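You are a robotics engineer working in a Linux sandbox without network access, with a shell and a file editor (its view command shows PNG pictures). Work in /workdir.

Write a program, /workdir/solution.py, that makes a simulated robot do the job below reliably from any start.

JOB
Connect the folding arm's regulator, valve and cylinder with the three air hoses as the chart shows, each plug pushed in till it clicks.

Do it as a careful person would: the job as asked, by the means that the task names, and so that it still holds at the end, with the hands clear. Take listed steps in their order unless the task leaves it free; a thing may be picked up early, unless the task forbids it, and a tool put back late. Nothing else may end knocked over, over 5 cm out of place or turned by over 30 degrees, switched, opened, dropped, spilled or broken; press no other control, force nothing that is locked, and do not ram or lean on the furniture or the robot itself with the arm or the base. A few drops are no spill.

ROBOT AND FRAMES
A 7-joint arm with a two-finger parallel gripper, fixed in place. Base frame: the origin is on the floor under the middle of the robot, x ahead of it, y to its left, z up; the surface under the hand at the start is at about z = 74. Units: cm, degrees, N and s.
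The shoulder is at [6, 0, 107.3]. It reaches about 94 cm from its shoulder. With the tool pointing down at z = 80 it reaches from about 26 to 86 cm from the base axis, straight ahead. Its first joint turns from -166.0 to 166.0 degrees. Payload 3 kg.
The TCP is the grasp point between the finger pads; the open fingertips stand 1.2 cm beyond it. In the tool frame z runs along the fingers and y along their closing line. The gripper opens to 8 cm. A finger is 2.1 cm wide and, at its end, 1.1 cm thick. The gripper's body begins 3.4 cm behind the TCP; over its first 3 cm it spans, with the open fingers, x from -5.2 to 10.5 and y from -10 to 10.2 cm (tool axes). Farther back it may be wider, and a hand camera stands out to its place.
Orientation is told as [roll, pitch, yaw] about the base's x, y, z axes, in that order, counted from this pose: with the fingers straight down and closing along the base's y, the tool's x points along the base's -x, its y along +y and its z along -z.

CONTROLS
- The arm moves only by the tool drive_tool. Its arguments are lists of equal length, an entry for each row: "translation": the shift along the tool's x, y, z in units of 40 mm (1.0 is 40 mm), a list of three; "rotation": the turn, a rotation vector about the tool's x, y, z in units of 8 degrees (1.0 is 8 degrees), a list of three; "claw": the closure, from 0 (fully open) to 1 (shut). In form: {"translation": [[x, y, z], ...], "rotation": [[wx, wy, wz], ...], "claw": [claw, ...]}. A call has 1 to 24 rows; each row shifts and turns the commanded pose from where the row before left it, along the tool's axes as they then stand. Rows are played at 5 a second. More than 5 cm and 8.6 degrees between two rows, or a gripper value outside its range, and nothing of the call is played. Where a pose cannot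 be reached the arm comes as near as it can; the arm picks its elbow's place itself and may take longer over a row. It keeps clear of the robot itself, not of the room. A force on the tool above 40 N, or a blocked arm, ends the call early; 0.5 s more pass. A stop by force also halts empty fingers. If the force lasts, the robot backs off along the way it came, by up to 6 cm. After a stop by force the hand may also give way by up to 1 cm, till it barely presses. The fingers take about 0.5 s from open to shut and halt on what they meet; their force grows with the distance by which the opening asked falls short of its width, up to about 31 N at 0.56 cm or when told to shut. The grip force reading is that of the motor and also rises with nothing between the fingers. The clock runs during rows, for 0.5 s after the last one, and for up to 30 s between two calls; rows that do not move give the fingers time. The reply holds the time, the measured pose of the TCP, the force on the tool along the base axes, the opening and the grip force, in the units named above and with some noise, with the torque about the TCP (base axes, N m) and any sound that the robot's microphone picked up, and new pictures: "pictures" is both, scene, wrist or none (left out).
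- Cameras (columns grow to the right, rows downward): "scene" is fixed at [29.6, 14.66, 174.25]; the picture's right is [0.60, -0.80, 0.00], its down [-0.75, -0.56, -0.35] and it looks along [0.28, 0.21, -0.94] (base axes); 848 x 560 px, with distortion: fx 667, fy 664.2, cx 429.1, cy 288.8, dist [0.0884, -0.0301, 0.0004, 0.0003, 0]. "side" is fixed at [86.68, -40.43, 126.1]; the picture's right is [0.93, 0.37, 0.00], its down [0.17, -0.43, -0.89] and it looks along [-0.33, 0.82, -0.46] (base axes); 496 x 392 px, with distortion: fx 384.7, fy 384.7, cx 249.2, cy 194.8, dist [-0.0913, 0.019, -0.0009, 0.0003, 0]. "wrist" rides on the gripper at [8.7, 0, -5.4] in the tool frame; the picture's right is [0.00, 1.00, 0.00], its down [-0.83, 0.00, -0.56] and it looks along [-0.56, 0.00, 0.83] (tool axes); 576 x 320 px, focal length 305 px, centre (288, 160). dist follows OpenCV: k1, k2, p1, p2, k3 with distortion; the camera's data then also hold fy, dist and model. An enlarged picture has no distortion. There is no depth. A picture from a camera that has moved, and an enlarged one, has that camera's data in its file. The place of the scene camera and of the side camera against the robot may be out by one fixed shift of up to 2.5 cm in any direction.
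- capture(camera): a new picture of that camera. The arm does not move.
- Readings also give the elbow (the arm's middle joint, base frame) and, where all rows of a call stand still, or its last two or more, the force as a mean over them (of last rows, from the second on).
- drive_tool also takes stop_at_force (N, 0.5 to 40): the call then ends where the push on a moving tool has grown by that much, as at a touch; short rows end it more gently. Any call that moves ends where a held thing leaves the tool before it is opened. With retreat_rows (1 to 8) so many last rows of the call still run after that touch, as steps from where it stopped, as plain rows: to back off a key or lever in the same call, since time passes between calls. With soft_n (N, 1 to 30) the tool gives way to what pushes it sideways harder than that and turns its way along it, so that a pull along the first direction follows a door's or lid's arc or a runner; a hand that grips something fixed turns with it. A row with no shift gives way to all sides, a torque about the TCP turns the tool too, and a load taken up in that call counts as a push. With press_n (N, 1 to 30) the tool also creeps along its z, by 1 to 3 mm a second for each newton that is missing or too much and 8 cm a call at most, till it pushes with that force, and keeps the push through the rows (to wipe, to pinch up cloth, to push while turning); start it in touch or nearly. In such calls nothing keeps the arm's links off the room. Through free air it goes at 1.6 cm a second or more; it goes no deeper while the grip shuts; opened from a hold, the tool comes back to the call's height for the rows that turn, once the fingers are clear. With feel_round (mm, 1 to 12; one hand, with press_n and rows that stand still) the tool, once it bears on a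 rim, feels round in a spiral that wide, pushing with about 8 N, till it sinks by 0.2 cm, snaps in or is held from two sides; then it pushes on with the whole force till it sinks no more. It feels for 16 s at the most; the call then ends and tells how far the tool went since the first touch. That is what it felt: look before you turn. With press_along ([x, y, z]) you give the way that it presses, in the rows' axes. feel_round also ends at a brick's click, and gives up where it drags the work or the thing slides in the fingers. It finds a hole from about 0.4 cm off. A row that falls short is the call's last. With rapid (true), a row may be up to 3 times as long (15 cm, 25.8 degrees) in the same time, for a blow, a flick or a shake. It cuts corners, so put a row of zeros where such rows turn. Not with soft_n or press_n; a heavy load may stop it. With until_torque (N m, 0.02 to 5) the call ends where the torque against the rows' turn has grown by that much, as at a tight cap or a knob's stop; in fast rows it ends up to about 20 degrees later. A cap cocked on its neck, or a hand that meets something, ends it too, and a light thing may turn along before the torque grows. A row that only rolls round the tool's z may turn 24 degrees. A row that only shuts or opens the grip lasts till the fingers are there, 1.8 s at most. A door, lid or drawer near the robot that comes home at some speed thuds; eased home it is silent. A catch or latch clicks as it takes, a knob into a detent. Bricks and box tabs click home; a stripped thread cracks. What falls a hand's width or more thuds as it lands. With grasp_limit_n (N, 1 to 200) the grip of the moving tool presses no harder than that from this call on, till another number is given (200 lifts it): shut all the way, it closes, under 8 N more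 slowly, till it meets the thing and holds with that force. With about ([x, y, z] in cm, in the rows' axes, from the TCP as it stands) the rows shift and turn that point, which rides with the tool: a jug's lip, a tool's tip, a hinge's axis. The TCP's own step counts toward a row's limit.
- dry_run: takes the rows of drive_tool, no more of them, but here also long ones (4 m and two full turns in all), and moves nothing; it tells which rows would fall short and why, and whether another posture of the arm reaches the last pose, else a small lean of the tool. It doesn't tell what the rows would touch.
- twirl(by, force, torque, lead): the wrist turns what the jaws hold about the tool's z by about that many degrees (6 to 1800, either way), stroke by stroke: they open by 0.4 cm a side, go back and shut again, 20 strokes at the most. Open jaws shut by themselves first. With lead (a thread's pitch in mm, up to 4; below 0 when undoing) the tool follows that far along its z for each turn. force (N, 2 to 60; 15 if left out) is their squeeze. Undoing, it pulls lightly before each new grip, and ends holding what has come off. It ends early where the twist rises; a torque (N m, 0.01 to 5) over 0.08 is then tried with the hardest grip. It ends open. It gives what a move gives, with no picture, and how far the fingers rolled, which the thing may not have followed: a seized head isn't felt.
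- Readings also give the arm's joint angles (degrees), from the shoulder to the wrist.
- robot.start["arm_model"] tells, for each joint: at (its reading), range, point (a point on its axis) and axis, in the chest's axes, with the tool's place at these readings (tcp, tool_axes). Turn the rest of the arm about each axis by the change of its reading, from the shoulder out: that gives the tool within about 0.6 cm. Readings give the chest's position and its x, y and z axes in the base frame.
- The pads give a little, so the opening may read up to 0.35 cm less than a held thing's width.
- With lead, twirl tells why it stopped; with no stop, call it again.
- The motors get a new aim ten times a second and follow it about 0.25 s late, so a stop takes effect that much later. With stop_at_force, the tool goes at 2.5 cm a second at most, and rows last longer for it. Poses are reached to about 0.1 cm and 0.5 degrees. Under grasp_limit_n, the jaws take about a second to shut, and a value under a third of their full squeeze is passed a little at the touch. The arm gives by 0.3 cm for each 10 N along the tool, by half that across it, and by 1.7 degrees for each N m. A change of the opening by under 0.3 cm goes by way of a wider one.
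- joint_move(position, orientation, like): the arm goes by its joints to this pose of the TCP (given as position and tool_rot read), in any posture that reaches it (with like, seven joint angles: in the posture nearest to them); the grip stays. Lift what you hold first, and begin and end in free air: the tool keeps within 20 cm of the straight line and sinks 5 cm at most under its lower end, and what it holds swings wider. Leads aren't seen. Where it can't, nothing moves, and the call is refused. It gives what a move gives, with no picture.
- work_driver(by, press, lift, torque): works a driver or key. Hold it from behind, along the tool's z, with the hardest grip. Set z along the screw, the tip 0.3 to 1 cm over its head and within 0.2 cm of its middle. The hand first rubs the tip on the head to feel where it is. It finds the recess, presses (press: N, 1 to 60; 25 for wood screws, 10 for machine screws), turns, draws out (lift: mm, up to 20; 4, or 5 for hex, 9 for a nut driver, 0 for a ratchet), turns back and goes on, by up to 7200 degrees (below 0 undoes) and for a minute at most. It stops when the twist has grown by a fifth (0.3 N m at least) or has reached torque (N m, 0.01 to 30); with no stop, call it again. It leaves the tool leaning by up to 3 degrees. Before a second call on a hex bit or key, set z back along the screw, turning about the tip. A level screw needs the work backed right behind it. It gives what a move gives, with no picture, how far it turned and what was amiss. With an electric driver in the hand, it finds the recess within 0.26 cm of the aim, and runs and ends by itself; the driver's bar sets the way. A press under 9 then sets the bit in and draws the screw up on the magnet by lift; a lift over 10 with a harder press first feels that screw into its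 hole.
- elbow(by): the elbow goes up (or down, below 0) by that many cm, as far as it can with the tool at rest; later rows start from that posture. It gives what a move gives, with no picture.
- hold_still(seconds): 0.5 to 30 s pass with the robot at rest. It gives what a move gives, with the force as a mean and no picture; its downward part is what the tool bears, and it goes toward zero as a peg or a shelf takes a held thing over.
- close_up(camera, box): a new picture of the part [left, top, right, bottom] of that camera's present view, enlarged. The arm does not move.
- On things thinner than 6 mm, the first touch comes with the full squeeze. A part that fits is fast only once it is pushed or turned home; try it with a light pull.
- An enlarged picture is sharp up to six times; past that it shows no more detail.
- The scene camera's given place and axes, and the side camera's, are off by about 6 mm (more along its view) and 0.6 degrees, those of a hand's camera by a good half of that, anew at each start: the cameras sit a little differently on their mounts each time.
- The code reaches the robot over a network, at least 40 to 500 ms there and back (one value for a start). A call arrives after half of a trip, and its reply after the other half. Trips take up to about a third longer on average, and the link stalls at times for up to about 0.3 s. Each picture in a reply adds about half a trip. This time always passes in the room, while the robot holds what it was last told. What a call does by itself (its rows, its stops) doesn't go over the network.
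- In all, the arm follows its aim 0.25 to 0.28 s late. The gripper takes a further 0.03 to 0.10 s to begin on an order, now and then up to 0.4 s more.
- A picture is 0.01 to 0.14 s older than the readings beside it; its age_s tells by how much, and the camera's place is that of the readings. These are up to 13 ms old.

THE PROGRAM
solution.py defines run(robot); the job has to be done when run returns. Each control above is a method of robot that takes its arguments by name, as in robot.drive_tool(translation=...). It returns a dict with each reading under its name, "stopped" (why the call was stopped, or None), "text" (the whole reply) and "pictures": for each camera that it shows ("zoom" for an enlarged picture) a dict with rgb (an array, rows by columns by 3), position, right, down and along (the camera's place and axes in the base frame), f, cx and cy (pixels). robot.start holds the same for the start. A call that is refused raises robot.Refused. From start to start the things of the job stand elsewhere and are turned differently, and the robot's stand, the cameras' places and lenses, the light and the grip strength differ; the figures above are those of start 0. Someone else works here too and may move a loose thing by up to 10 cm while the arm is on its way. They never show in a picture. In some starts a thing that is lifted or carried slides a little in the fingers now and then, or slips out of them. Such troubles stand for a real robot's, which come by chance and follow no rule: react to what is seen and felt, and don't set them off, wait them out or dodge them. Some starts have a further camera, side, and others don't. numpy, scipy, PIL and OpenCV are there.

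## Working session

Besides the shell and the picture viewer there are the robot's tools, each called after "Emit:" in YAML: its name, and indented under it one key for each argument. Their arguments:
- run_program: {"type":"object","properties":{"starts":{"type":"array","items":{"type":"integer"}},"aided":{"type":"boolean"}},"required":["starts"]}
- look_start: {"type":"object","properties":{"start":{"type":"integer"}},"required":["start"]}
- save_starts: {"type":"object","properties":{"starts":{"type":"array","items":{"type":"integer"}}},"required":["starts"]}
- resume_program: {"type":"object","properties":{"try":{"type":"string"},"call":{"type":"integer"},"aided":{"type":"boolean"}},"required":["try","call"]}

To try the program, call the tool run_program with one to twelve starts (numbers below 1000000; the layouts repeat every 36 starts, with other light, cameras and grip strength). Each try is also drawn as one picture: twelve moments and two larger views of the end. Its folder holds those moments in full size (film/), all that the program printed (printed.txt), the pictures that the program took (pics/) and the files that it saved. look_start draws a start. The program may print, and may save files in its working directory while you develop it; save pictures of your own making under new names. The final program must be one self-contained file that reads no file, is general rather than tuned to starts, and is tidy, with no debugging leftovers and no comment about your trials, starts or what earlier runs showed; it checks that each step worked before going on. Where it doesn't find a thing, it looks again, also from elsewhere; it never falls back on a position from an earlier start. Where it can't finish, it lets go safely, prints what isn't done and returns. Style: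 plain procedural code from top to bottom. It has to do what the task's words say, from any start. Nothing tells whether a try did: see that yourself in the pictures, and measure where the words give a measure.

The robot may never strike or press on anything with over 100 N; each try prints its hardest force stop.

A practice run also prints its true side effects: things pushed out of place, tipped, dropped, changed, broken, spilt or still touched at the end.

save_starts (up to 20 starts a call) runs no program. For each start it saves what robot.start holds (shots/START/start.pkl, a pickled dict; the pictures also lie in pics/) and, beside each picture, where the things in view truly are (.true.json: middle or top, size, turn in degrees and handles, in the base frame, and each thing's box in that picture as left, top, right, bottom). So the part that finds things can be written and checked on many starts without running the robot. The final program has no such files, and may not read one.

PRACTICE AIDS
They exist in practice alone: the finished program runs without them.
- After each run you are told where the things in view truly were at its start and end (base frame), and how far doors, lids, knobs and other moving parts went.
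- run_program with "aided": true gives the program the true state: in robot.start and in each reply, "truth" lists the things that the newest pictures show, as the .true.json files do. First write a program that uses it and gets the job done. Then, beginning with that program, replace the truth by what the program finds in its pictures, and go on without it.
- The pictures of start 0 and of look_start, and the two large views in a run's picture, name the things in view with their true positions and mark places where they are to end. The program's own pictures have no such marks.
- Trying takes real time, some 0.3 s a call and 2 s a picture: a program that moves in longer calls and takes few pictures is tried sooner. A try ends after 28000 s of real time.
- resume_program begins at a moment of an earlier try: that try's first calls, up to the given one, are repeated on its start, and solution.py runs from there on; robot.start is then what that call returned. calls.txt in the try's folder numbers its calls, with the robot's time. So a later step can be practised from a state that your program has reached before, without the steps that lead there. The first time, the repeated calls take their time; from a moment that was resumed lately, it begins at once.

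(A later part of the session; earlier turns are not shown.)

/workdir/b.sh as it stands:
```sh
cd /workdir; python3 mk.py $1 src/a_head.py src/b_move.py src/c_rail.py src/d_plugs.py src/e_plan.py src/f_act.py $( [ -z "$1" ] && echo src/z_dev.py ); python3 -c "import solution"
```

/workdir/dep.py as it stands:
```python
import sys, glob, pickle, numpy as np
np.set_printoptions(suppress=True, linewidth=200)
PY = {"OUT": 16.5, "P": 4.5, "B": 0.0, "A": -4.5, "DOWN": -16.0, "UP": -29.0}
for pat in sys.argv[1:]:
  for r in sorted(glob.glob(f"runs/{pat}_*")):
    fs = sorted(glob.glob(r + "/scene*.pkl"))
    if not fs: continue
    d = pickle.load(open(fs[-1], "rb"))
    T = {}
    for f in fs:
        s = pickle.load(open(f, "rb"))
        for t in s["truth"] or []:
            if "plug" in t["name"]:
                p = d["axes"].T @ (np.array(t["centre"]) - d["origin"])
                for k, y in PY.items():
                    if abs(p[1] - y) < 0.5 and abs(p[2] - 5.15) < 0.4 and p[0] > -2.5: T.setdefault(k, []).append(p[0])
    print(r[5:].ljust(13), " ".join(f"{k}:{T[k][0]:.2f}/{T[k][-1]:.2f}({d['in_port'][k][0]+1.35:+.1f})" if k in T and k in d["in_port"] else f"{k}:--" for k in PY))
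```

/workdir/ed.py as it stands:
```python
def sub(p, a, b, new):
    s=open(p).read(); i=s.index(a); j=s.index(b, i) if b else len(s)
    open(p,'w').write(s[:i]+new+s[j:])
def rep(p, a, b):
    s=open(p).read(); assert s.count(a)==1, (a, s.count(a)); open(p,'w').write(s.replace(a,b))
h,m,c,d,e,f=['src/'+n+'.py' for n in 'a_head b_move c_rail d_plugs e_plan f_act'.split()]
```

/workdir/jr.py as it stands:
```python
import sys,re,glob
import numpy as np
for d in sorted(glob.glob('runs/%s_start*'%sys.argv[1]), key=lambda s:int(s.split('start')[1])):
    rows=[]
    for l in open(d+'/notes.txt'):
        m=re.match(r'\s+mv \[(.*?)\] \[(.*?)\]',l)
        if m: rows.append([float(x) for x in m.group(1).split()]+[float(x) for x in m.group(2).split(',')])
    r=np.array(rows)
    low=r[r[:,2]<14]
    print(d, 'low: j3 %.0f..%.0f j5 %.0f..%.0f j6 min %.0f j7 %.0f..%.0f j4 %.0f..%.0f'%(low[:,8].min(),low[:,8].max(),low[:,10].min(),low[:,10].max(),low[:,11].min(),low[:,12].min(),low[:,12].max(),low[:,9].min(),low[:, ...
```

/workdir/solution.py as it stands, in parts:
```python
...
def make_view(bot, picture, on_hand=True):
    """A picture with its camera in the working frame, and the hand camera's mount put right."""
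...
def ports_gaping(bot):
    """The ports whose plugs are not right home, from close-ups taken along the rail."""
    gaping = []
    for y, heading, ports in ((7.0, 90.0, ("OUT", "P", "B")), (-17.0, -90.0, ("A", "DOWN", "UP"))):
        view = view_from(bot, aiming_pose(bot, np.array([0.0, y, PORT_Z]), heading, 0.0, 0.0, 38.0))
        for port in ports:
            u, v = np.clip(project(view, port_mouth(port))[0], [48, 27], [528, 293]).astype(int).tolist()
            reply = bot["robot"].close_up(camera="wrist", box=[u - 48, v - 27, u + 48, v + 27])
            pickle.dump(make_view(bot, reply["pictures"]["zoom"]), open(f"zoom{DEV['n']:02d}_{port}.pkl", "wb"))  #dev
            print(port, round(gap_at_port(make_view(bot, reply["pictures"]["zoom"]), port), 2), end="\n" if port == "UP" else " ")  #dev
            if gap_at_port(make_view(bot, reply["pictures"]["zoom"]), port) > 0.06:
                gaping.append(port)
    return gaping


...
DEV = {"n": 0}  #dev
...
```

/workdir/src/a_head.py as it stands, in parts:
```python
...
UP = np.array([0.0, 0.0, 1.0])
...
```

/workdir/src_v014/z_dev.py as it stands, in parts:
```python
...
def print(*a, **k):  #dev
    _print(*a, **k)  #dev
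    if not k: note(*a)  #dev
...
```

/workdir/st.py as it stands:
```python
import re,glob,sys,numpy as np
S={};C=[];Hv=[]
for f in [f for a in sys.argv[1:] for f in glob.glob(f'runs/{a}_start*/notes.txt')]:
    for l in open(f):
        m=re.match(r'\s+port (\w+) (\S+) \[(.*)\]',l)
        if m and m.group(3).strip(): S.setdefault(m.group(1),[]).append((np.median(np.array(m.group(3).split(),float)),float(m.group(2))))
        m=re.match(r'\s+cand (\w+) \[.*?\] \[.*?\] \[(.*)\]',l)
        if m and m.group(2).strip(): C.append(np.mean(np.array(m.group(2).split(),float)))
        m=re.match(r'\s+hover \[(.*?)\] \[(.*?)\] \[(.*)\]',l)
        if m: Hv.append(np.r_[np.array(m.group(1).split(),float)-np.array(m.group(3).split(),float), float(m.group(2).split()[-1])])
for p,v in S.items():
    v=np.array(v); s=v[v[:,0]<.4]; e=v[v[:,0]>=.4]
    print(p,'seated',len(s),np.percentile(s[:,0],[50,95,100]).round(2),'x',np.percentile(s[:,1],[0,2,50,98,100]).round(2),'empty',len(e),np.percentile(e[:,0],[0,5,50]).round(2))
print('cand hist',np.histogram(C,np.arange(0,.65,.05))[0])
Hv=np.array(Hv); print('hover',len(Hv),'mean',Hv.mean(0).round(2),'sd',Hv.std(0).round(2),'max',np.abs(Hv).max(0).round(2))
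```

Emit:
run_program:
  starts: [49,50,51,52,53,54,55,56,57,58,59,60]
  aided: true

```text
start 49: the program ran to its end; ended at 633 s after 249 calls; force stops 0; side effects: none; picture: runs/028_start49/film.png
truly, at the start (base frame, cm): blue air hose middle [28.9, 62.3, 74.4]; blue hose plug middle [39.7, 73.5, 74.7], turned -84.0 degrees; blue hose plug middle [41.9, 53.6, 74.7], turned -84.0 degrees; red air hose middle [67.4, 12.9, 74.4]; red hose plug middle [76.0, 25.5, 74.7], turned -76.0 degrees; red hose plug middle [81.8, 6.9, 74.7], turned -73.0 degrees; yellow air hose middle [56.9, 28.6, 74.4]; yellow hose plug middle [53.2, 40.9, 74.7], turned -31.0 degrees; yellow hose plug middle [66.9, 39.4, 74.7], turned -4.0 degrees
truly, at the end (base frame, cm): blue air hose middle [43.7, 46.6, 76.7]; blue hose plug middle [48.0, 59.3, 79.2], turned -46.0 degrees; blue hose plug middle [56.5, 50.8, 79.2], turned -45.0 degrees; red air hose middle [58.3, 31.9, 76.7]; red hose plug middle [62.8, 44.5, 79.2], turned -45.0 degrees; red hose plug middle [71.0, 36.3, 79.2], turned -45.0 degrees; yellow air hose middle [62.6, 30.1, 76.9]; yellow hose plug middle [59.7, 47.6, 79.1], turned -45.0 degrees; yellow hose plug middle [80.2, 27.2, 79.2], turned -45.0 degrees; hose chart middle [83.1, 55.5, 87.3], turned -46.0 degrees
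B: its plug is pushed home
   feel [-0.   -0.03  0.   -0.37 -2.7   0.1 ] snap it sank and bears agai
A: its plug is pushed home
P: its plug is pushed home
   drag [ -6.  -14.    1.7  34.2  25.    0. ] [-14.  -20.9   1.7  -2.9  25.    0. ] 1.6 0.53
UP: its plug is drawn into the open
UP: its plug is pushed home
DOWN: its plug is pushed home
   drag [-4.3 28.1  1.7 13.7 25.   0. ] [-12.7  18.1   1.7  13.7  25.    0. ] 1.6 0.69
OUT: its plug is drawn into the open
OUT: its plug is pushed home
OUT 0.01 P -0.01 B 0.02 A 0.01 DOWN 0.0 UP 0.0
All six plugs have clicked and sit in their ports.

start 50: the program ran to its end; ended at 654 s after 273 calls; force stops 0; side effects: none; picture: runs/028_start50/film.png
truly, at the start (base frame, cm): blue air hose middle [25.2, 29.1, 74.2]; blue hose plug middle [34.6, 41.5, 74.7], turned -77.0 degrees; blue hose plug middle [39.2, 22.1, 74.7], turned -76.0 degrees; red air hose middle [71.0, -7.4, 74.4]; red hose plug middle [64.0, 6.5, 74.7], turned -13.0 degrees; red hose plug middle [83.5, 2.0, 74.7], turned -13.0 degrees; yellow air hose middle [46.4, 18.1, 74.4]; yellow hose plug middle [55.2, 32.3, 74.7], turned -77.0 degrees; yellow hose plug middle [59.7, 12.8, 74.7], turned -77.0 degrees
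truly, at the end (base frame, cm): blue air hose middle [43.7, 32.4, 76.7]; blue hose plug middle [48.0, 45.2, 79.2], turned -45.0 degrees; blue hose plug middle [56.5, 36.7, 79.2], turned -45.0 degrees; red air hose middle [58.3, 17.8, 76.9]; red hose plug middle [62.8, 30.3, 79.2], turned -44.0 degrees; red hose plug middle [71.0, 22.2, 79.2], turned -45.0 degrees; yellow air hose middle [63.4, 15.2, 77.5]; yellow hose plug middle [59.7, 33.5, 79.2], turned -45.0 degrees; yellow hose plug middle [80.2, 13.0, 79.2], turned -46.0 degrees; hose chart middle [95.8, 35.8, 87.3], turned -45.0 degrees
B: its plug is pushed home
   stop: 2: the force on the tool changed by [-2.1 -4.5  6.1  0.  22.  -0.4] goal [-2.4 -4.5  6.2  0.  22.   0. ]
   feel [-0.03 -0.05 -0.03  0.62 -0.4   0.3 ] snap it sank and bears agai
A: its plug is pushed home
   drag [-23.7   6.6   1.6 -30.  -15.    0. ] [-13.    4.1   1.6   0.  -15.    0. ] 2.4 0.92
P: its plug is drawn into the open
P: its plug is pushed home
UP: its plug is pushed home
   drag [-12.5  24.5   1.5  19.    5.    0. ] [-9.  14.5  1.5 19.   5.   0. ] 2.4 0.88
OUT: its plug is drawn into the open
OUT: its plug is pushed home
   drag [-17.6 -26.    1.5 -45.6   5.    0. ] [-20.  -22.4   1.5 -10.3   5.    0. ] 1.6 0.22
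DOWN: its plug is drawn into the open
DOWN: its plug is pushed home
OUT 0.01 P -0.01 B 0.0 A 0.03 DOWN 0.0 UP 0.0
All six plugs have clicked and sit in their ports.

start 51: the program ran to its end; ended at 514 s after 213 calls; force stops 0; side effects: none; picture: runs/028_start51/film.png
truly, at the start (base frame, cm): blue air hose middle [26.2, 53.3, 74.4]; blue hose plug middle [33.9, 66.8, 74.7], turned -69.0 degrees; blue hose plug middle [40.9, 48.1, 74.7], turned -69.0 degrees; red air hose middle [52.3, 23.8, 74.4]; red hose plug middle [59.0, 37.9, 74.7], turned -65.0 degrees; red hose plug middle [67.4, 19.8, 74.7], turned -65.0 degrees; yellow air hose middle [48.6, 33.2, 74.6]; yellow hose plug middle [52.3, 48.4, 74.7], turned -53.0 degrees; yellow hose plug middle [64.1, 32.4, 74.7], turned -53.0 degrees
truly, at the end (base frame, cm): blue air hose middle [40.2, 50.0, 76.7]; blue hose plug middle [44.5, 62.8, 79.2], turned -45.0 degrees; blue hose plug middle [53.0, 54.4, 79.2], turned -45.0 degrees; red air hose middle [54.7, 35.5, 76.6]; red hose plug middle [59.3, 48.0, 79.2], turned -46.0 degrees; red hose plug middle [67.4, 39.8, 79.1], turned -45.0 degrees; yellow air hose middle [59.0, 33.6, 77.2]; yellow hose plug middle [56.2, 51.2, 79.2], turned -45.0 degrees; yellow hose plug middle [76.6, 30.7, 79.2], turned -45.0 degrees; hose chart middle [81.8, 66.5, 87.3], turned -43.0 degrees
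B: its plug is pushed home
P: its plug is pushed home
   feel [ 0.09  0.05  0.1  -0.41 -0.3  -0.2 ] snap it sank and bears agai
A: its plug is pushed home
UP: its plug is pushed home
OUT: its plug is pushed home
DOWN: its plug is pushed home
OUT 0.0 P -0.0 B 0.0 A 0.0 DOWN 0.03 UP 0.0
All six plugs have clicked and sit in their ports.

start 52: the program ran to its end; ended at 545 s after 230 calls; force stops 0; side effects: none; picture: runs/028_start52/film.png
truly, at the start (base frame, cm): blue air hose middle [24.5, 54.5, 74.4]; blue hose plug middle [30.0, 69.1, 74.7], turned -61.0 degrees; blue hose plug middle [39.9, 51.7, 74.7], turned -60.0 degrees; red air hose middle [67.4, 17.3, 74.4]; red hose plug middle [70.3, 32.6, 74.7], turned -51.0 degrees; red hose plug middle [83.0, 17.2, 74.7], turned -51.0 degrees; yellow air hose middle [51.3, 33.7, 74.4]; yellow hose plug middle [52.6, 49.3, 74.7], turned -45.0 degrees; yellow hose plug middle [66.8, 35.1, 74.7], turned -45.0 degrees
truly, at the end (base frame, cm): blue air hose middle [40.2, 50.1, 76.7]; blue hose plug middle [44.5, 62.9, 79.2], turned -46.0 degrees; blue hose plug middle [53.0, 54.4, 79.2], turned -45.0 degrees; red air hose middle [54.8, 35.4, 76.8]; red hose plug middle [59.3, 48.0, 79.2], turned -45.0 degrees; red hose plug middle [67.5, 39.9, 79.2], turned -45.0 degrees; yellow air hose middle [59.1, 33.6, 76.9]; yellow hose plug middle [56.2, 51.2, 79.2], turned -45.0 degrees; yellow hose plug middle [76.6, 30.7, 79.1], turned -45.0 degrees; hose chart middle [89.9, 49.6, 87.3], turned -45.0 degrees
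B: its plug is pushed home
P: its plug is pushed home
A: its plug is pushed home
UP: its plug is pushed home
   stop: 4: the held thing left the tool; th [-7.3 30.6  7.  24.9 30.1  0.3] goal [-3.7 16.5  6.1  0.  30.   0. ]
OUT: the plug slipped out of the fingers
OUT: its plug is pushed home
DOWN: its plug is pushed home
OUT 0.03 P 0.0 B 0.0 A 0.0 DOWN 0.0 UP 0.0
All six plugs have clicked and sit in their ports.

start 53: the program ran to its end; ended at 543 s after 230 calls; force stops 0; side effects: none; picture: runs/028_start53/film.png
truly, at the start (base frame, cm): blue air hose middle [29.5, 41.9, 74.3]; blue hose plug middle [36.3, 55.9, 74.7], turned -66.0 degrees; blue hose plug middle [44.6, 37.7, 74.7], turned -66.0 degrees; red air hose middle [60.0, 7.1, 74.3]; red hose plug middle [58.6, 22.8, 74.8], turned -35.0 degrees; red hose plug middle [75.9, 10.4, 74.7], turned -41.0 degrees; yellow air hose middle [55.2, 23.9, 74.4]; yellow hose plug middle [55.3, 39.5, 74.7], turned -40.0 degrees; yellow hose plug middle [70.6, 26.5, 74.7], turned -40.0 degrees
truly, at the end (base frame, cm): blue air hose middle [47.2, 43.0, 76.7]; blue hose plug middle [51.5, 55.8, 79.2], turned -45.0 degrees; blue hose plug middle [60.0, 47.3, 79.1], turned -45.0 degrees; red air hose middle [61.9, 28.3, 76.8]; red hose plug middle [66.4, 40.9, 79.2], turned -45.0 degrees; red hose plug middle [74.5, 32.8, 79.2], turned -45.0 degrees; yellow air hose middle [66.2, 26.5, 77.0]; yellow hose plug middle [63.2, 44.1, 79.2], turned -45.0 degrees; yellow hose plug middle [83.7, 23.6, 79.2], turned -45.0 degrees; hose chart middle [91.4, 48.6, 87.3], turned -45.0 degrees
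B: its plug is pushed home
P: its plug is pushed home
A: its plug is pushed home
UP: its plug is pushed home
   stop: 3: the held thing left the tool; th [-11.8  27.5   6.5  23.2  29.9   0.4] goal [-3.8 16.5  6.2  0.  29.9  0. ]
OUT: the plug slipped out of the fingers
OUT: its plug is pushed home
DOWN: its plug is pushed home
OUT 0.01 P 0.01 B 0.0 A 0.01 DOWN 0.0 UP 0.0
All six plugs have clicked and sit in their ports.

start 54: the program ran to its end; ended at 553 s after 226 calls; force stops 0; side effects: none; picture: runs/028_start54/film.png
truly, at the start (base frame, cm): blue air hose middle [21.9, 58.5, 74.4]; blue hose plug middle [28.0, 72.9, 74.7], turned -63.0 degrees; blue hose plug middle [37.1, 55.1, 74.7], turned -63.0 degrees; red air hose middle [68.3, 6.1, 74.4]; red hose plug middle [64.7, 21.3, 74.7], turned -27.0 degrees; red hose plug middle [82.6, 12.4, 74.7], turned -26.0 degrees; yellow air hose middle [42.2, 30.6, 74.4]; yellow hose plug middle [43.0, 46.2, 74.7], turned -43.0 degrees; yellow hose plug middle [57.6, 32.6, 74.7], turned -43.0 degrees
truly, at the end (base frame, cm): blue air hose middle [36.6, 46.6, 76.6]; blue hose plug middle [40.9, 59.3, 79.2], turned -45.0 degrees; blue hose plug middle [49.4, 50.8, 79.2], turned -44.0 degrees; red air hose middle [51.3, 31.8, 76.8]; red hose plug middle [55.8, 44.5, 79.2], turned -45.0 degrees; red hose plug middle [63.9, 36.3, 79.2], turned -44.0 degrees; yellow air hose middle [55.5, 30.2, 76.8]; yellow hose plug middle [52.6, 47.6, 79.2], turned -45.0 degrees; yellow hose plug middle [73.1, 27.2, 79.1], turned -46.0 degrees; hose chart middle [79.9, 56.8, 87.3], turned -52.0 degrees
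B: its plug is pushed home
A: its plug is pushed home
   feel [ 0.22  0.12  0.54 -1.33 -4.8   0.2 ] snap it sank and bears agai
P: its plug is pushed home
   stop: 3: the held thing left the tool; th [ -8.4 -15.9   6.1   2.6  20.6  -0. ] goal [ -3.8 -29.    6.1   0.   20.5   0. ]
UP: the plug slipped out of the fingers
UP: its plug is pushed home
OUT: its plug is pushed home
DOWN: its plug is pushed home
OUT 0.02 P 0.0 B 0.0 A 0.0 DOWN 0.0 UP 0.01
All six plugs have clicked and sit in their ports.

start 55: the program ran to its end; ended at 501 s after 210 calls; force stops 0; side effects: none; picture: runs/028_start55/film.png
truly, at the start (base frame, cm): blue air hose middle [29.1, 42.5, 74.4]; blue hose plug middle [38.0, 55.4, 74.7], turned -74.0 degrees; blue hose plug middle [43.4, 36.1, 74.7], turned -74.0 degrees; red air hose middle [76.4, -4.0, 74.4]; red hose plug middle [71.1, 10.6, 74.7], turned -20.0 degrees; red hose plug middle [89.9, 3.8, 74.7], turned -20.0 degrees; yellow air hose middle [49.1, 26.2, 74.4]; yellow hose plug middle [54.5, 40.9, 74.7], turned -60.0 degrees; yellow hose plug middle [64.5, 23.5, 74.7], turned -60.0 degrees
truly, at the end (base frame, cm): blue air hose middle [47.3, 35.9, 76.7]; blue hose plug middle [51.5, 48.7, 79.2], turned -45.0 degrees; blue hose plug middle [60.0, 40.2, 79.2], turned -45.0 degrees; red air hose middle [61.9, 21.3, 76.8]; red hose plug middle [66.4, 33.9, 79.2], turned -45.0 degrees; red hose plug middle [74.5, 25.7, 79.2], turned -45.0 degrees; yellow air hose middle [66.1, 19.5, 76.8]; yellow hose plug middle [63.2, 37.0, 79.2], turned -44.0 degrees; yellow hose plug middle [83.7, 16.5, 79.1], turned -46.0 degrees; hose chart middle [93.7, 43.3, 87.3], turned -38.0 degrees
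   feel [ 0.14  0.03 -0.03  0.31 -2.    0.4 ] snap it sank and bears agai
B: its plug is pushed home
P: its plug is pushed home
A: its plug is pushed home
UP: its plug is pushed home
OUT: its plug is pushed home
DOWN: its plug is pushed home
OUT 0.01 P -0.01 B 0.0 A 0.0 DOWN 0.0 UP 0.01
All six plugs have clicked and sit in their ports.

start 56: the program ran to its end; ended at 654 s after 250 calls; force stops 0; side effects: none; picture: runs/028_start56/film.png
truly, at the start (base frame, cm): blue air hose middle [39.6, 41.0, 74.4]; blue hose plug middle [50.1, 52.6, 74.7], turned -82.0 degrees; blue hose plug middle [52.9, 32.7, 74.7], turned -82.0 degrees; red air hose middle [61.4, 9.2, 74.3]; red hose plug middle [63.9, 24.5, 74.8], turned -49.0 degrees; red hose plug middle [77.0, 9.6, 74.7], turned -49.0 degrees; yellow air hose middle [56.0, 31.5, 74.4]; yellow hose plug middle [54.4, 44.6, 74.7], turned -41.0 degrees; yellow hose plug middle [69.6, 31.6, 74.7], turned -40.0 degrees
truly, at the end (base frame, cm): blue air hose middle [47.3, 42.9, 76.8]; blue hose plug middle [51.5, 55.8, 79.2], turned -45.0 degrees; blue hose plug middle [60.0, 47.3, 79.2], turned -45.0 degrees; red air hose middle [61.8, 28.3, 77.0]; red hose plug middle [66.4, 40.9, 79.2], turned -45.0 degrees; red hose plug middle [74.5, 32.8, 79.2], turned -45.0 degrees; yellow air hose middle [67.9, 28.7, 77.9]; yellow hose plug middle [63.2, 44.1, 79.2], turned -44.0 degrees; yellow hose plug middle [83.7, 23.6, 79.2], turned -46.0 degrees; hose chart middle [96.4, 48.6, 87.3], turned -40.0 degrees
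   drag [-20.6   2.5   1.6 -35.7 -15.    0. ] [-22.   12.    1.6   1.6 -15.    0. ] 1.6 0.49
P: its plug is drawn into the open
B: its plug is pushed home
   feel [ 0.01 -0.01  0.05  0.11 -0.2   0.1 ] snap it sank and bears agai
P: its plug is pushed home
   drag [-21.7 -15.1   1.5 -18.4   5.    0. ] [-20.1 -20.1   1.5 -18.4   5.    0. ] 1.6 0.28
A: its plug is drawn into the open
A: its plug is pushed home
UP: its plug is pushed home
OUT: its plug is pushed home
DOWN: its plug is pushed home
OUT 0.01 P 0.0 B 0.0 A 0.0 DOWN 0.0 UP 0.0
All six plugs have clicked and sit in their ports.

start 57: the program ran to its end; ended at 495 s after 201 calls; force stops 0; side effects: none; picture: runs/028_start57/film.png
truly, at the start (base frame, cm): blue air hose middle [28.2, 35.4, 74.4]; blue hose plug middle [24.8, 50.6, 74.7], turned -27.0 degrees; blue hose plug middle [42.6, 41.5, 74.7], turned -27.0 degrees; red air hose middle [62.0, 0.7, 74.4]; red hose plug middle [61.5, 14.7, 74.7], turned -42.0 degrees; red hose plug middle [75.8, 6.9, 74.7], turned -27.0 degrees; yellow air hose middle [46.7, 18.2, 74.4]; yellow hose plug middle [44.1, 33.5, 74.7], turned -29.0 degrees; yellow hose plug middle [61.4, 23.7, 74.7], turned -32.0 degrees
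truly, at the end (base frame, cm): blue air hose middle [36.7, 39.4, 76.7]; blue hose plug middle [40.9, 52.2, 79.2], turned -45.0 degrees; blue hose plug middle [49.4, 43.8, 79.2], turned -45.0 degrees; red air hose middle [51.3, 24.8, 76.7]; red hose plug middle [55.8, 37.4, 79.2], turned -45.0 degrees; red hose plug middle [63.9, 29.3, 79.2], turned -45.0 degrees; yellow air hose middle [55.5, 23.1, 76.8]; yellow hose plug middle [52.6, 40.6, 79.2], turned -45.0 degrees; yellow hose plug middle [73.1, 20.1, 79.1], turned -46.0 degrees; hose chart middle [87.4, 42.0, 87.3], turned -54.0 degrees
B: its plug is pushed home
P: its plug is pushed home
A: its plug is pushed home
UP: its plug is pushed home
OUT: its plug is pushed home
DOWN: its plug is pushed home
OUT 0.02 P 0.0 B 0.0 A 0.0 DOWN 0.0 UP 0.0
All six plugs have clicked and sit in their ports.

start 58: the program ran to its end; ended at 493 s after 209 calls; force stops 0; side effects: none; picture: runs/028_start58/film.png
truly, at the start (base frame, cm): blue air hose middle [22.4, 46.8, 74.4]; blue hose plug middle [31.8, 59.3, 74.7], turned -77.0 degrees; blue hose plug middle [36.4, 39.8, 74.7], turned -77.0 degrees; red air hose middle [59.7, -0.3, 74.4]; red hose plug middle [67.3, 13.3, 74.7], turned -69.0 degrees; red hose plug middle [74.4, -5.4, 74.7], turned -69.0 degrees; yellow air hose middle [45.6, 20.6, 74.4]; yellow hose plug middle [53.7, 34.0, 74.7], turned -71.0 degrees; yellow hose plug middle [60.1, 15.0, 74.7], turned -71.0 degrees
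truly, at the end (base frame, cm): blue air hose middle [40.2, 35.9, 76.7]; blue hose plug middle [44.5, 48.7, 79.2], turned -45.0 degrees; blue hose plug middle [53.0, 40.2, 79.2], turned -45.0 degrees; red air hose middle [54.8, 21.3, 76.8]; red hose plug middle [59.3, 33.9, 79.2], turned -45.0 degrees; red hose plug middle [67.5, 25.7, 79.2], turned -45.0 degrees; yellow air hose middle [59.1, 19.5, 77.0]; yellow hose plug middle [56.1, 37.0, 79.2], turned -45.0 degrees; yellow hose plug middle [76.6, 16.5, 79.2], turned -45.0 degrees; hose chart middle [83.8, 48.8, 87.3], turned -40.0 degrees
B: its plug is pushed home
A: its plug is pushed home
P: its plug is pushed home
UP: its plug is pushed home
OUT: its plug is pushed home
DOWN: its plug is pushed home
OUT 0.02 P 0.01 B 0.0 A 0.0 DOWN 0.0 UP 0.0
All six plugs have clicked and sit in their ports.

start 59: the program ran to its end; ended at 511 s after 215 calls; force stops 0; side effects: none; picture: runs/028_start59/film.png
truly, at the start (base frame, cm): blue air hose middle [26.5, 40.5, 74.4]; blue hose plug middle [23.6, 55.8, 74.7], turned -29.0 degrees; blue hose plug middle [41.0, 46.1, 74.7], turned -29.0 degrees; red air hose middle [60.1, 0.1, 74.4]; red hose plug middle [61.3, 15.7, 74.7], turned -44.0 degrees; red hose plug middle [75.6, 1.7, 74.7], turned -44.0 degrees; yellow air hose middle [39.2, 25.7, 74.4]; yellow hose plug middle [44.9, 40.2, 74.7], turned -61.0 degrees; yellow hose plug middle [54.5, 22.6, 74.7], turned -61.0 degrees
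truly, at the end (base frame, cm): blue air hose middle [36.7, 39.4, 76.7]; blue hose plug middle [40.9, 52.2, 79.2], turned -45.0 degrees; blue hose plug middle [49.4, 43.8, 79.2], turned -45.0 degrees; red air hose middle [51.3, 24.8, 76.8]; red hose plug middle [55.8, 37.4, 79.2], turned -45.0 degrees; red hose plug middle [63.9, 29.3, 79.2], turned -45.0 degrees; yellow air hose middle [55.6, 23.0, 77.0]; yellow hose plug middle [52.6, 40.6, 79.2], turned -45.0 degrees; yellow hose plug middle [73.1, 20.1, 79.2], turned -45.0 degrees; hose chart middle [79.6, 48.3, 87.3], turned -46.0 degrees
B: its plug is pushed home
P: its plug is pushed home
A: its plug is pushed home
UP: its plug is pushed home
OUT: its plug is pushed home
DOWN: its plug is pushed home
OUT 0.01 P 0.01 B 0.0 A 0.0 DOWN 0.0 UP 0.0
All six plugs have clicked and sit in their ports.

start 60: the program ran to its end; ended at 614 s after 238 calls; force stops 0; side effects: none; picture: runs/028_start60/film.png
truly, at the start (base frame, cm): blue air hose middle [28.8, 43.3, 74.5]; blue hose plug middle [30.8, 58.5, 74.7], turned -48.0 degrees; blue hose plug middle [44.5, 44.5, 74.7], turned -48.0 degrees; red air hose middle [64.0, 18.8, 74.4]; red hose plug middle [67.4, 34.0, 74.7], turned -52.0 degrees; red hose plug middle [79.6, 18.2, 74.7], turned -52.0 degrees; yellow air hose middle [37.7, 40.0, 74.4]; yellow hose plug middle [46.9, 52.6, 74.7], turned -76.0 degrees; yellow hose plug middle [51.7, 33.2, 74.7], turned -76.0 degrees
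truly, at the end (base frame, cm): blue air hose middle [40.2, 51.7, 77.4]; blue hose plug middle [41.0, 66.4, 79.2], turned -45.0 degrees; blue hose plug middle [49.5, 57.9, 79.2], turned -44.0 degrees; red air hose middle [51.2, 39.0, 76.9]; red hose plug middle [55.8, 51.5, 79.2], turned -45.0 degrees; red hose plug middle [63.9, 43.4, 79.2], turned -45.0 degrees; yellow air hose middle [54.9, 38.2, 76.9]; yellow hose plug middle [52.6, 54.7, 79.2], turned -45.0 degrees; yellow hose plug middle [73.1, 34.2, 79.2], turned -46.0 degrees; hose chart middle [79.6, 66.8, 87.3], turned -43.0 degrees
   drag [ -6.8   2.7   1.5 -30.5   5.    0. ] [-9.  10.2  1.5  0.   5.   0. ] 2.4 0.49
B: its plug is drawn into the open
P: its plug is pushed home
B: its plug is pushed home
   stop: 11: the held thing left the tool; t [ -7.  -14.6   9.3  -3.6  21.7  -0.2] goal [-3.9 -4.5  6.1  0.  21.8  0. ]
A: the plug slipped out of the fingers
A: its plug is pushed home
UP: its plug is pushed home
OUT: its plug is pushed home
DOWN: its plug is pushed home
OUT 0.01 P -0.0 B 0.0 A 0.0 DOWN 0.0 UP 0.0
All six plugs have clicked and sit in their ports.
```

```bash
cd /workdir; cat > mvd.py <<'E'
import sys, glob, pickle, re, numpy as np
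COL = {"OUT": "blue", "P": "blue", "B": "yellow", "UP": "yellow", "A": "red", "DOWN": "red"}
for pat in sys.argv[1:]:
  for r in sorted(glob.glob(f"runs/{pat}_*")):
    S = [pickle.load(open(f, "rb")) for f in sorted(glob.glob(r + "/scene*.pkl"))]
    acts = [m.group(1) for l in open(r + "/printed.txt") if (m := re.match(r"(OUT|P|B|A|UP|DOWN): ", l))]
    def where(s):
        out = {}
        for c in ("blue", "yellow", "red"):
            out[c] = [p[:2] for p in s["loose"][c]]
        return out
    msg = []
    for k, (a, b) in enumerate(zip(S, S[1:])):
        A, B = where(a), where(b)
        for c in A:
            if k < len(acts) and COL[acts[k]] != c and A[c] and B[c]:
                d = max(min(np.linalg.norm(p - q) for q in B[c]) for p in A[c])
                if d > 2.5: msg.append(f"r{k+1}:{acts[k]} {c} {d:.1f}")
    ch = np.array([t["centre"] for s in S for t in s["truth"] or [] if t["name"] == "hose chart"])
    print(r[5:], msg, np.ptp(ch, axis=0) if len(ch) else "")
E
python3 mvd.py 027 028; python3 dep.py 028; python3 jr.py 028; python3 st.py 028
```

```text
027_start36 [] [0. 0. 0.]
027_start37 [] [0. 0. 0.]
027_start38 [] [0. 0. 0.]
027_start40 [] [0. 0. 0.]
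027_start41 [] [0. 0. 0.]
027_start42 [] [0. 0. 0.]
027_start43 [] [0. 0. 0.]
027_start44 ['r5:UP blue 4.6'] [0. 0. 0.]
027_start45 [] [0. 0. 0.]
027_start46 [] [0. 0. 0.]
027_start47 [] [0. 0. 0.]
027_start48 [] [0. 0. 0.]
028_start49 [] [0. 0. 0.]
028_start50 [] [0. 0. 0.]
028_start51 [] [0. 0. 0.]
028_start52 [] [0. 0. 0.]
028_start53 ['r1:B red 3.1'] [0. 0. 0.]
028_start54 [] [0. 0. 0.]
028_start55 [] [0. 0. 0.]
028_start56 ['r2:B red 2.9'] [0. 0. 0.]
028_start57 [] [0. 0. 0.]
028_start58 [] [0. 0. 0.]
028_start59 [] [0. 0. 0.]
028_start60 ['r6:UP blue 3.2'] [0. 0. 0.]
028_start49   OUT:-1.08/-1.08(-0.1) P:-1.08/-1.08(-0.1) B:-1.07/-1.07(-0.1) A:-1.00/-1.07(+0.0) DOWN:-1.06/-1.06(-0.1) UP:-0.99/-0.99(+0.0)
028_start50   OUT:-1.02/-1.02(+0.0) P:-1.02/-1.02(+0.0) B:-1.02/-1.02(+0.0) A:-1.02/-1.09(+0.0) DOWN:-1.02/-1.02(+0.0) UP:-1.01/-1.01(+0.0)
028_start51   OUT:-1.07/-1.07(+0.0) P:-1.00/-1.00(+0.0) B:-1.00/-1.00(+0.0) A:-1.07/-1.07(-0.1) DOWN:-1.15/-1.15(-0.1) UP:-1.08/-1.08(+0.0)
028_start52   OUT:-1.03/-1.03(+0.0) P:-1.02/-1.02(+0.0) B:-1.09/-1.02(+0.0) A:-1.09/-1.09(+0.0) DOWN:-1.02/-1.02(+0.0) UP:-1.09/-1.09(+0.0)
028_start53   OUT:-1.07/-1.07(+0.0) P:-1.06/-1.06(+0.0) B:-1.05/-1.05(+0.0) A:-1.04/-1.04(+0.0) DOWN:-1.02/-1.02(+0.0) UP:-1.00/-1.00(+0.0)
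028_start54   OUT:-1.06/-1.06(+0.0) P:-1.07/-1.07(+0.0) B:-1.00/-1.07(+0.0) A:-1.00/-1.00(+0.0) DOWN:-1.08/-1.08(+0.0) UP:-1.01/-1.01(+0.0)
028_start55   OUT:-1.09/-1.09(+0.0) P:-1.09/-1.09(+0.0) B:-1.09/-1.09(+0.0) A:-1.02/-1.02(+0.0) DOWN:-1.08/-1.08(+0.0) UP:-1.08/-1.08(+0.0)
028_start56   OUT:-1.06/-1.06(+0.0) P:-1.05/-1.05(+0.0) B:-1.05/-1.05(-0.1) A:-1.05/-1.05(-0.1) DOWN:-1.05/-1.05(-0.1) UP:-1.05/-1.05(+0.0)
028_start57   OUT:-1.20/-1.20(+0.0) P:-1.12/-1.12(+0.0) B:-1.12/-1.12(+0.0) A:-1.12/-1.12(+0.0) DOWN:-1.11/-1.11(+0.0) UP:-1.11/-1.11(+0.0)
028_start58   OUT:-1.01/-1.01(+0.0) P:-1.01/-1.01(+0.0) B:-1.01/-1.09(+0.0) A:-1.01/-1.01(+0.0) DOWN:-1.02/-1.02(+0.0) UP:-1.09/-1.09(+0.0)
028_start59   OUT:-1.09/-1.09(+0.0) P:-1.02/-1.02(-0.1) B:-1.02/-1.02(+0.0) A:-1.02/-1.02(+0.0) DOWN:-1.01/-1.01(-0.1) UP:-1.01/-1.01(+0.0)
028_start60   OUT:-1.08/-1.08(+0.0) P:-1.16/-1.09(+0.1) B:-1.16/-1.16(+0.0) A:-1.16/-1.16(-0.1) DOWN:-1.16/-1.16(-0.1) UP:-1.17/-1.17(+0.0)
runs/028_start49 low: j3 -34..20 j5 -26..37 j6 min -12 j7 -75..61 j4 80..135 | all: j3 -42..36 j5 -26..37 j7 -95..85
runs/028_start50 low: j3 -32..34 j5 -30..80 j6 min -27 j7 -113..47 j4 88..148 | all: j3 -71..45 j5 -30..80 j7 -113..78
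runs/028_start51 low: j3 -15..15 j5 -51..-2 j6 min -3 j7 -26..85 j4 87..128 | all: j3 -51..50 j5 -51..46 j7 -86..91
runs/028_start52 low: j3 -20..11 j5 -38..26 j6 min -4 j7 -41..66 j4 86..133 | all: j3 -54..41 j5 -38..50 j7 -92..90
runs/028_start53 low: j3 -32..22 j5 -57..47 j6 min -15 j7 -65..79 j4 70..140 | all: j3 -49..37 j5 -57..47 j7 -103..79
runs/028_start54 low: j3 -19..17 j5 -29..62 j6 min -10 j7 -99..65 j4 100..134 | all: j3 -55..41 j5 -29..62 j7 -99..90
runs/028_start55 low: j3 -38..23 j5 -64..49 j6 min -16 j7 -94..96 j4 75..138 | all: j3 -52..42 j5 -64..49 j7 -105..96
runs/028_start56 low: j3 -28..16 j5 -21..23 j6 min -9 j7 -67..50 j4 70..138 | all: j3 -40..40 j5 -21..27 j7 -95..82
runs/028_start57 low: j3 -36..47 j5 -10..80 j6 min -27 j7 -104..4 j4 104..147 | all: j3 -46..47 j5 -50..80 j7 -104..83
runs/028_start58 low: j3 -33..17 j5 -85..24 j6 min -16 j7 -47..120 j4 98..139 | all: j3 -117..44 j5 -85..87 j7 -101..120
runs/028_start59 low: j3 -32..15 j5 -30..69 j6 min -22 j7 -96..46 j4 105..140 | all: j3 -40..43 j5 -54..69 j7 -102..83
runs/028_start60 low: j3 -34..34 j5 -4..42 j6 min -10 j7 -40..26 j4 93..138 | all: j3 -49..34 j5 -16..47 j7 -93..91
OUT seated 24 [0.16 0.18 0.18] x [-0.1  -0.1   0.    0.05  0.1 ] empty 72 [0.59 0.6  0.6 ]
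P seated 66 [0.14 0.16 0.17] x [-0.1 -0.1  0.   0.1  0.1] empty 30 [0.58 0.58 0.6 ]
B seated 81 [0.09 0.11 0.12] x [0.1 0.1 0.2 0.2 0.2] empty 15 [0.6  0.6  0.61]
UP seated 41 [0.09 0.16 0.16] x [0.2 0.2 0.2 0.2 0.2] empty 55 [0.56 0.56 0.58]
A seated 60 [0.16 0.2  0.23] x [-0.1 -0.1  0.   0.   0. ] empty 36 [0.59 0.6  0.6 ]
DOWN seated 14 [0.16 0.19 0.2 ] x [-0.1  -0.1  -0.05  0.    0.  ] empty 82 [0.58 0.59 0.6 ]
cand hist [ 19 261  60   3   0   0   0   0   0   0   0   0]
hover 76 mean [-0.04 -0.    0.02  0.33 -0.62  0.07] sd [0.06 0.05 0.03 0.49 0.78 0.01] max [0.17 0.14 0.13 1.26 3.09 0.1 ]
```

```bash
cd /workdir; python3 - <<'E'
from ed import *
rep(d, '''            reply = bot["robot"].close_up(camera="wrist", box=[u - 48, v - 27, u + 48, v + 27])
            pickle.dump(make_view(bot, reply["pictures"]["zoom"]), open(f"zoom{DEV['n']:02d}_{port}.pkl", "wb"))  #dev
''', '''            reply = bot["robot"].close_up(camera="wrist", box=[u - 48, v - 27, u + 48, v + 27])
''')
E
sh b.sh final; wc solution.py; awk 'length>112{print FILENAME": "FNR": "length}' solution.py; grep -n "note(\|peek\|keep(\|DEV\|#dev\|pickle\|open(\|truth" solution.py; python3 -m pyflakes solution.py 2>&1 | head; python3 - <<'E'
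import ast, re
src = open('/workdir/solution.py').read()
t = ast.parse(src)
names = [n.name for n in t.body if isinstance(n, ast.FunctionDef)]
for n in t.body:
    if isinstance(n, ast.Assign):
        names += [x.id for tg in n.targets for x in ast.walk(tg) if isinstance(x, ast.Name)]
print([n for n in names if len(re.findall(r'\b' + n + r'\b', src)) < 2])
for fn in ast.walk(t):
    if isinstance(fn, ast.FunctionDef):
        st = {x.id for x in ast.walk(fn) if isinstance(x, ast.Name) and isinstance(x.ctx, ast.Store)} | {a.arg for a in fn.args.args}
        ld = {x.id for x in ast.walk(fn) if isinstance(x, ast.Name) and isinstance(x.ctx, ast.Load)}
        if st - ld - {'_'}: print(fn.name, st - ld - {'_'})
E
grep -n "#" solution.py | grep -v "# -----" | cut -c1-170; grep -n "print(" solution.py
```

```text
 1128  6765 53010 solution.py
solution.py: 217: 118
solution.py: 583: 119
solution.py: 744: 115
solution.py: 884: 115
solution.py: 900: 114
solution.py: 904: 122
solution.py: 911: 118
solution.py: 1093: 114
solution.py: 1095: 116
python3.13: No module named pyflakes
['run']
carry_path {'bot'}
17:# The chart: each hose with its left and its right port.
21:# When each port has its turn, other things being equal: the valve's crowded ports come first.
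25:# The rail and what stands on it. Boxes are given by two corners.
32:    [[1.0, 14.2, 0.8], [5.6, 18.8, 13.1]],     # regulator
33:    [[0.3, 14.5, 8.5], [1.0, 18.5, 12.5]],     # its gauge
34:    [[1.6, 14.8, 13.1], [5.0, 18.2, 16.6]],    # its knob
35:    [[2.5, 18.8, 4.3], [4.1, 21.6, 6.0]],      # its inlet
36:    [[1.0, -7.0, 0.8], [5.6, 7.0, 8.4]],       # valve
37:    [[1.6, -7.8, 8.4], [5.0, 5.0, 11.4]],      # its solenoid
38:    [[1.0, -41.0, 0.8], [5.8, -14.0, 8.4]],    # cylinder
39:    [[10.0, -45.0, 0.0], [40.0, 28.0, 27.0]],  # where the chart stands
42:# The tilts at which the hand clears what stands over each port, the best first.
46:# A plug, measured from the middle of its hexagon along its axis.
48:PLUG_PARTS = ((0.0, 1.35, 0.8), (-1.8, 0.5, 0.42), (-2.8, 0.6, 0.33))    # middle, half length, radius
50:PLUG_WIDTH, HOSE_WIDTH = 1.5, 0.5    # as the fingers read them
52:# The arm in the base frame, and the hand in the tool frame.
66:FINGER_ROW = 254    # below this row the fingers are in the hand camera's picture
621:    return plug - [0.2 * (colour == "yellow"), 0.0, 0.0, 0.0, 0.0]    # the brass port merges with yellow
654:    blend = 0.035 if port in CHART["blue"] else 0.0    # blue and brass blur into grey where they meet
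238:        print("The arm could not be unwound; going on as it is.")
1083:            print("No plug to work on is in sight; looking from elsewhere.")
1095:        print(f"{port}: " + (trouble or ("its plug is drawn into the open" if drag else "its plug is pushed home")))
1116:            print("Not done: the rail was not found, and no hose is connected.")
1120:        print("The robot refused a move:", refusal)
1126:        print("Not done: the ports " + ", ".join(undone) + " are not known to be connected.")
1128:        print("All six plugs have clicked and sit in their ports.")
```

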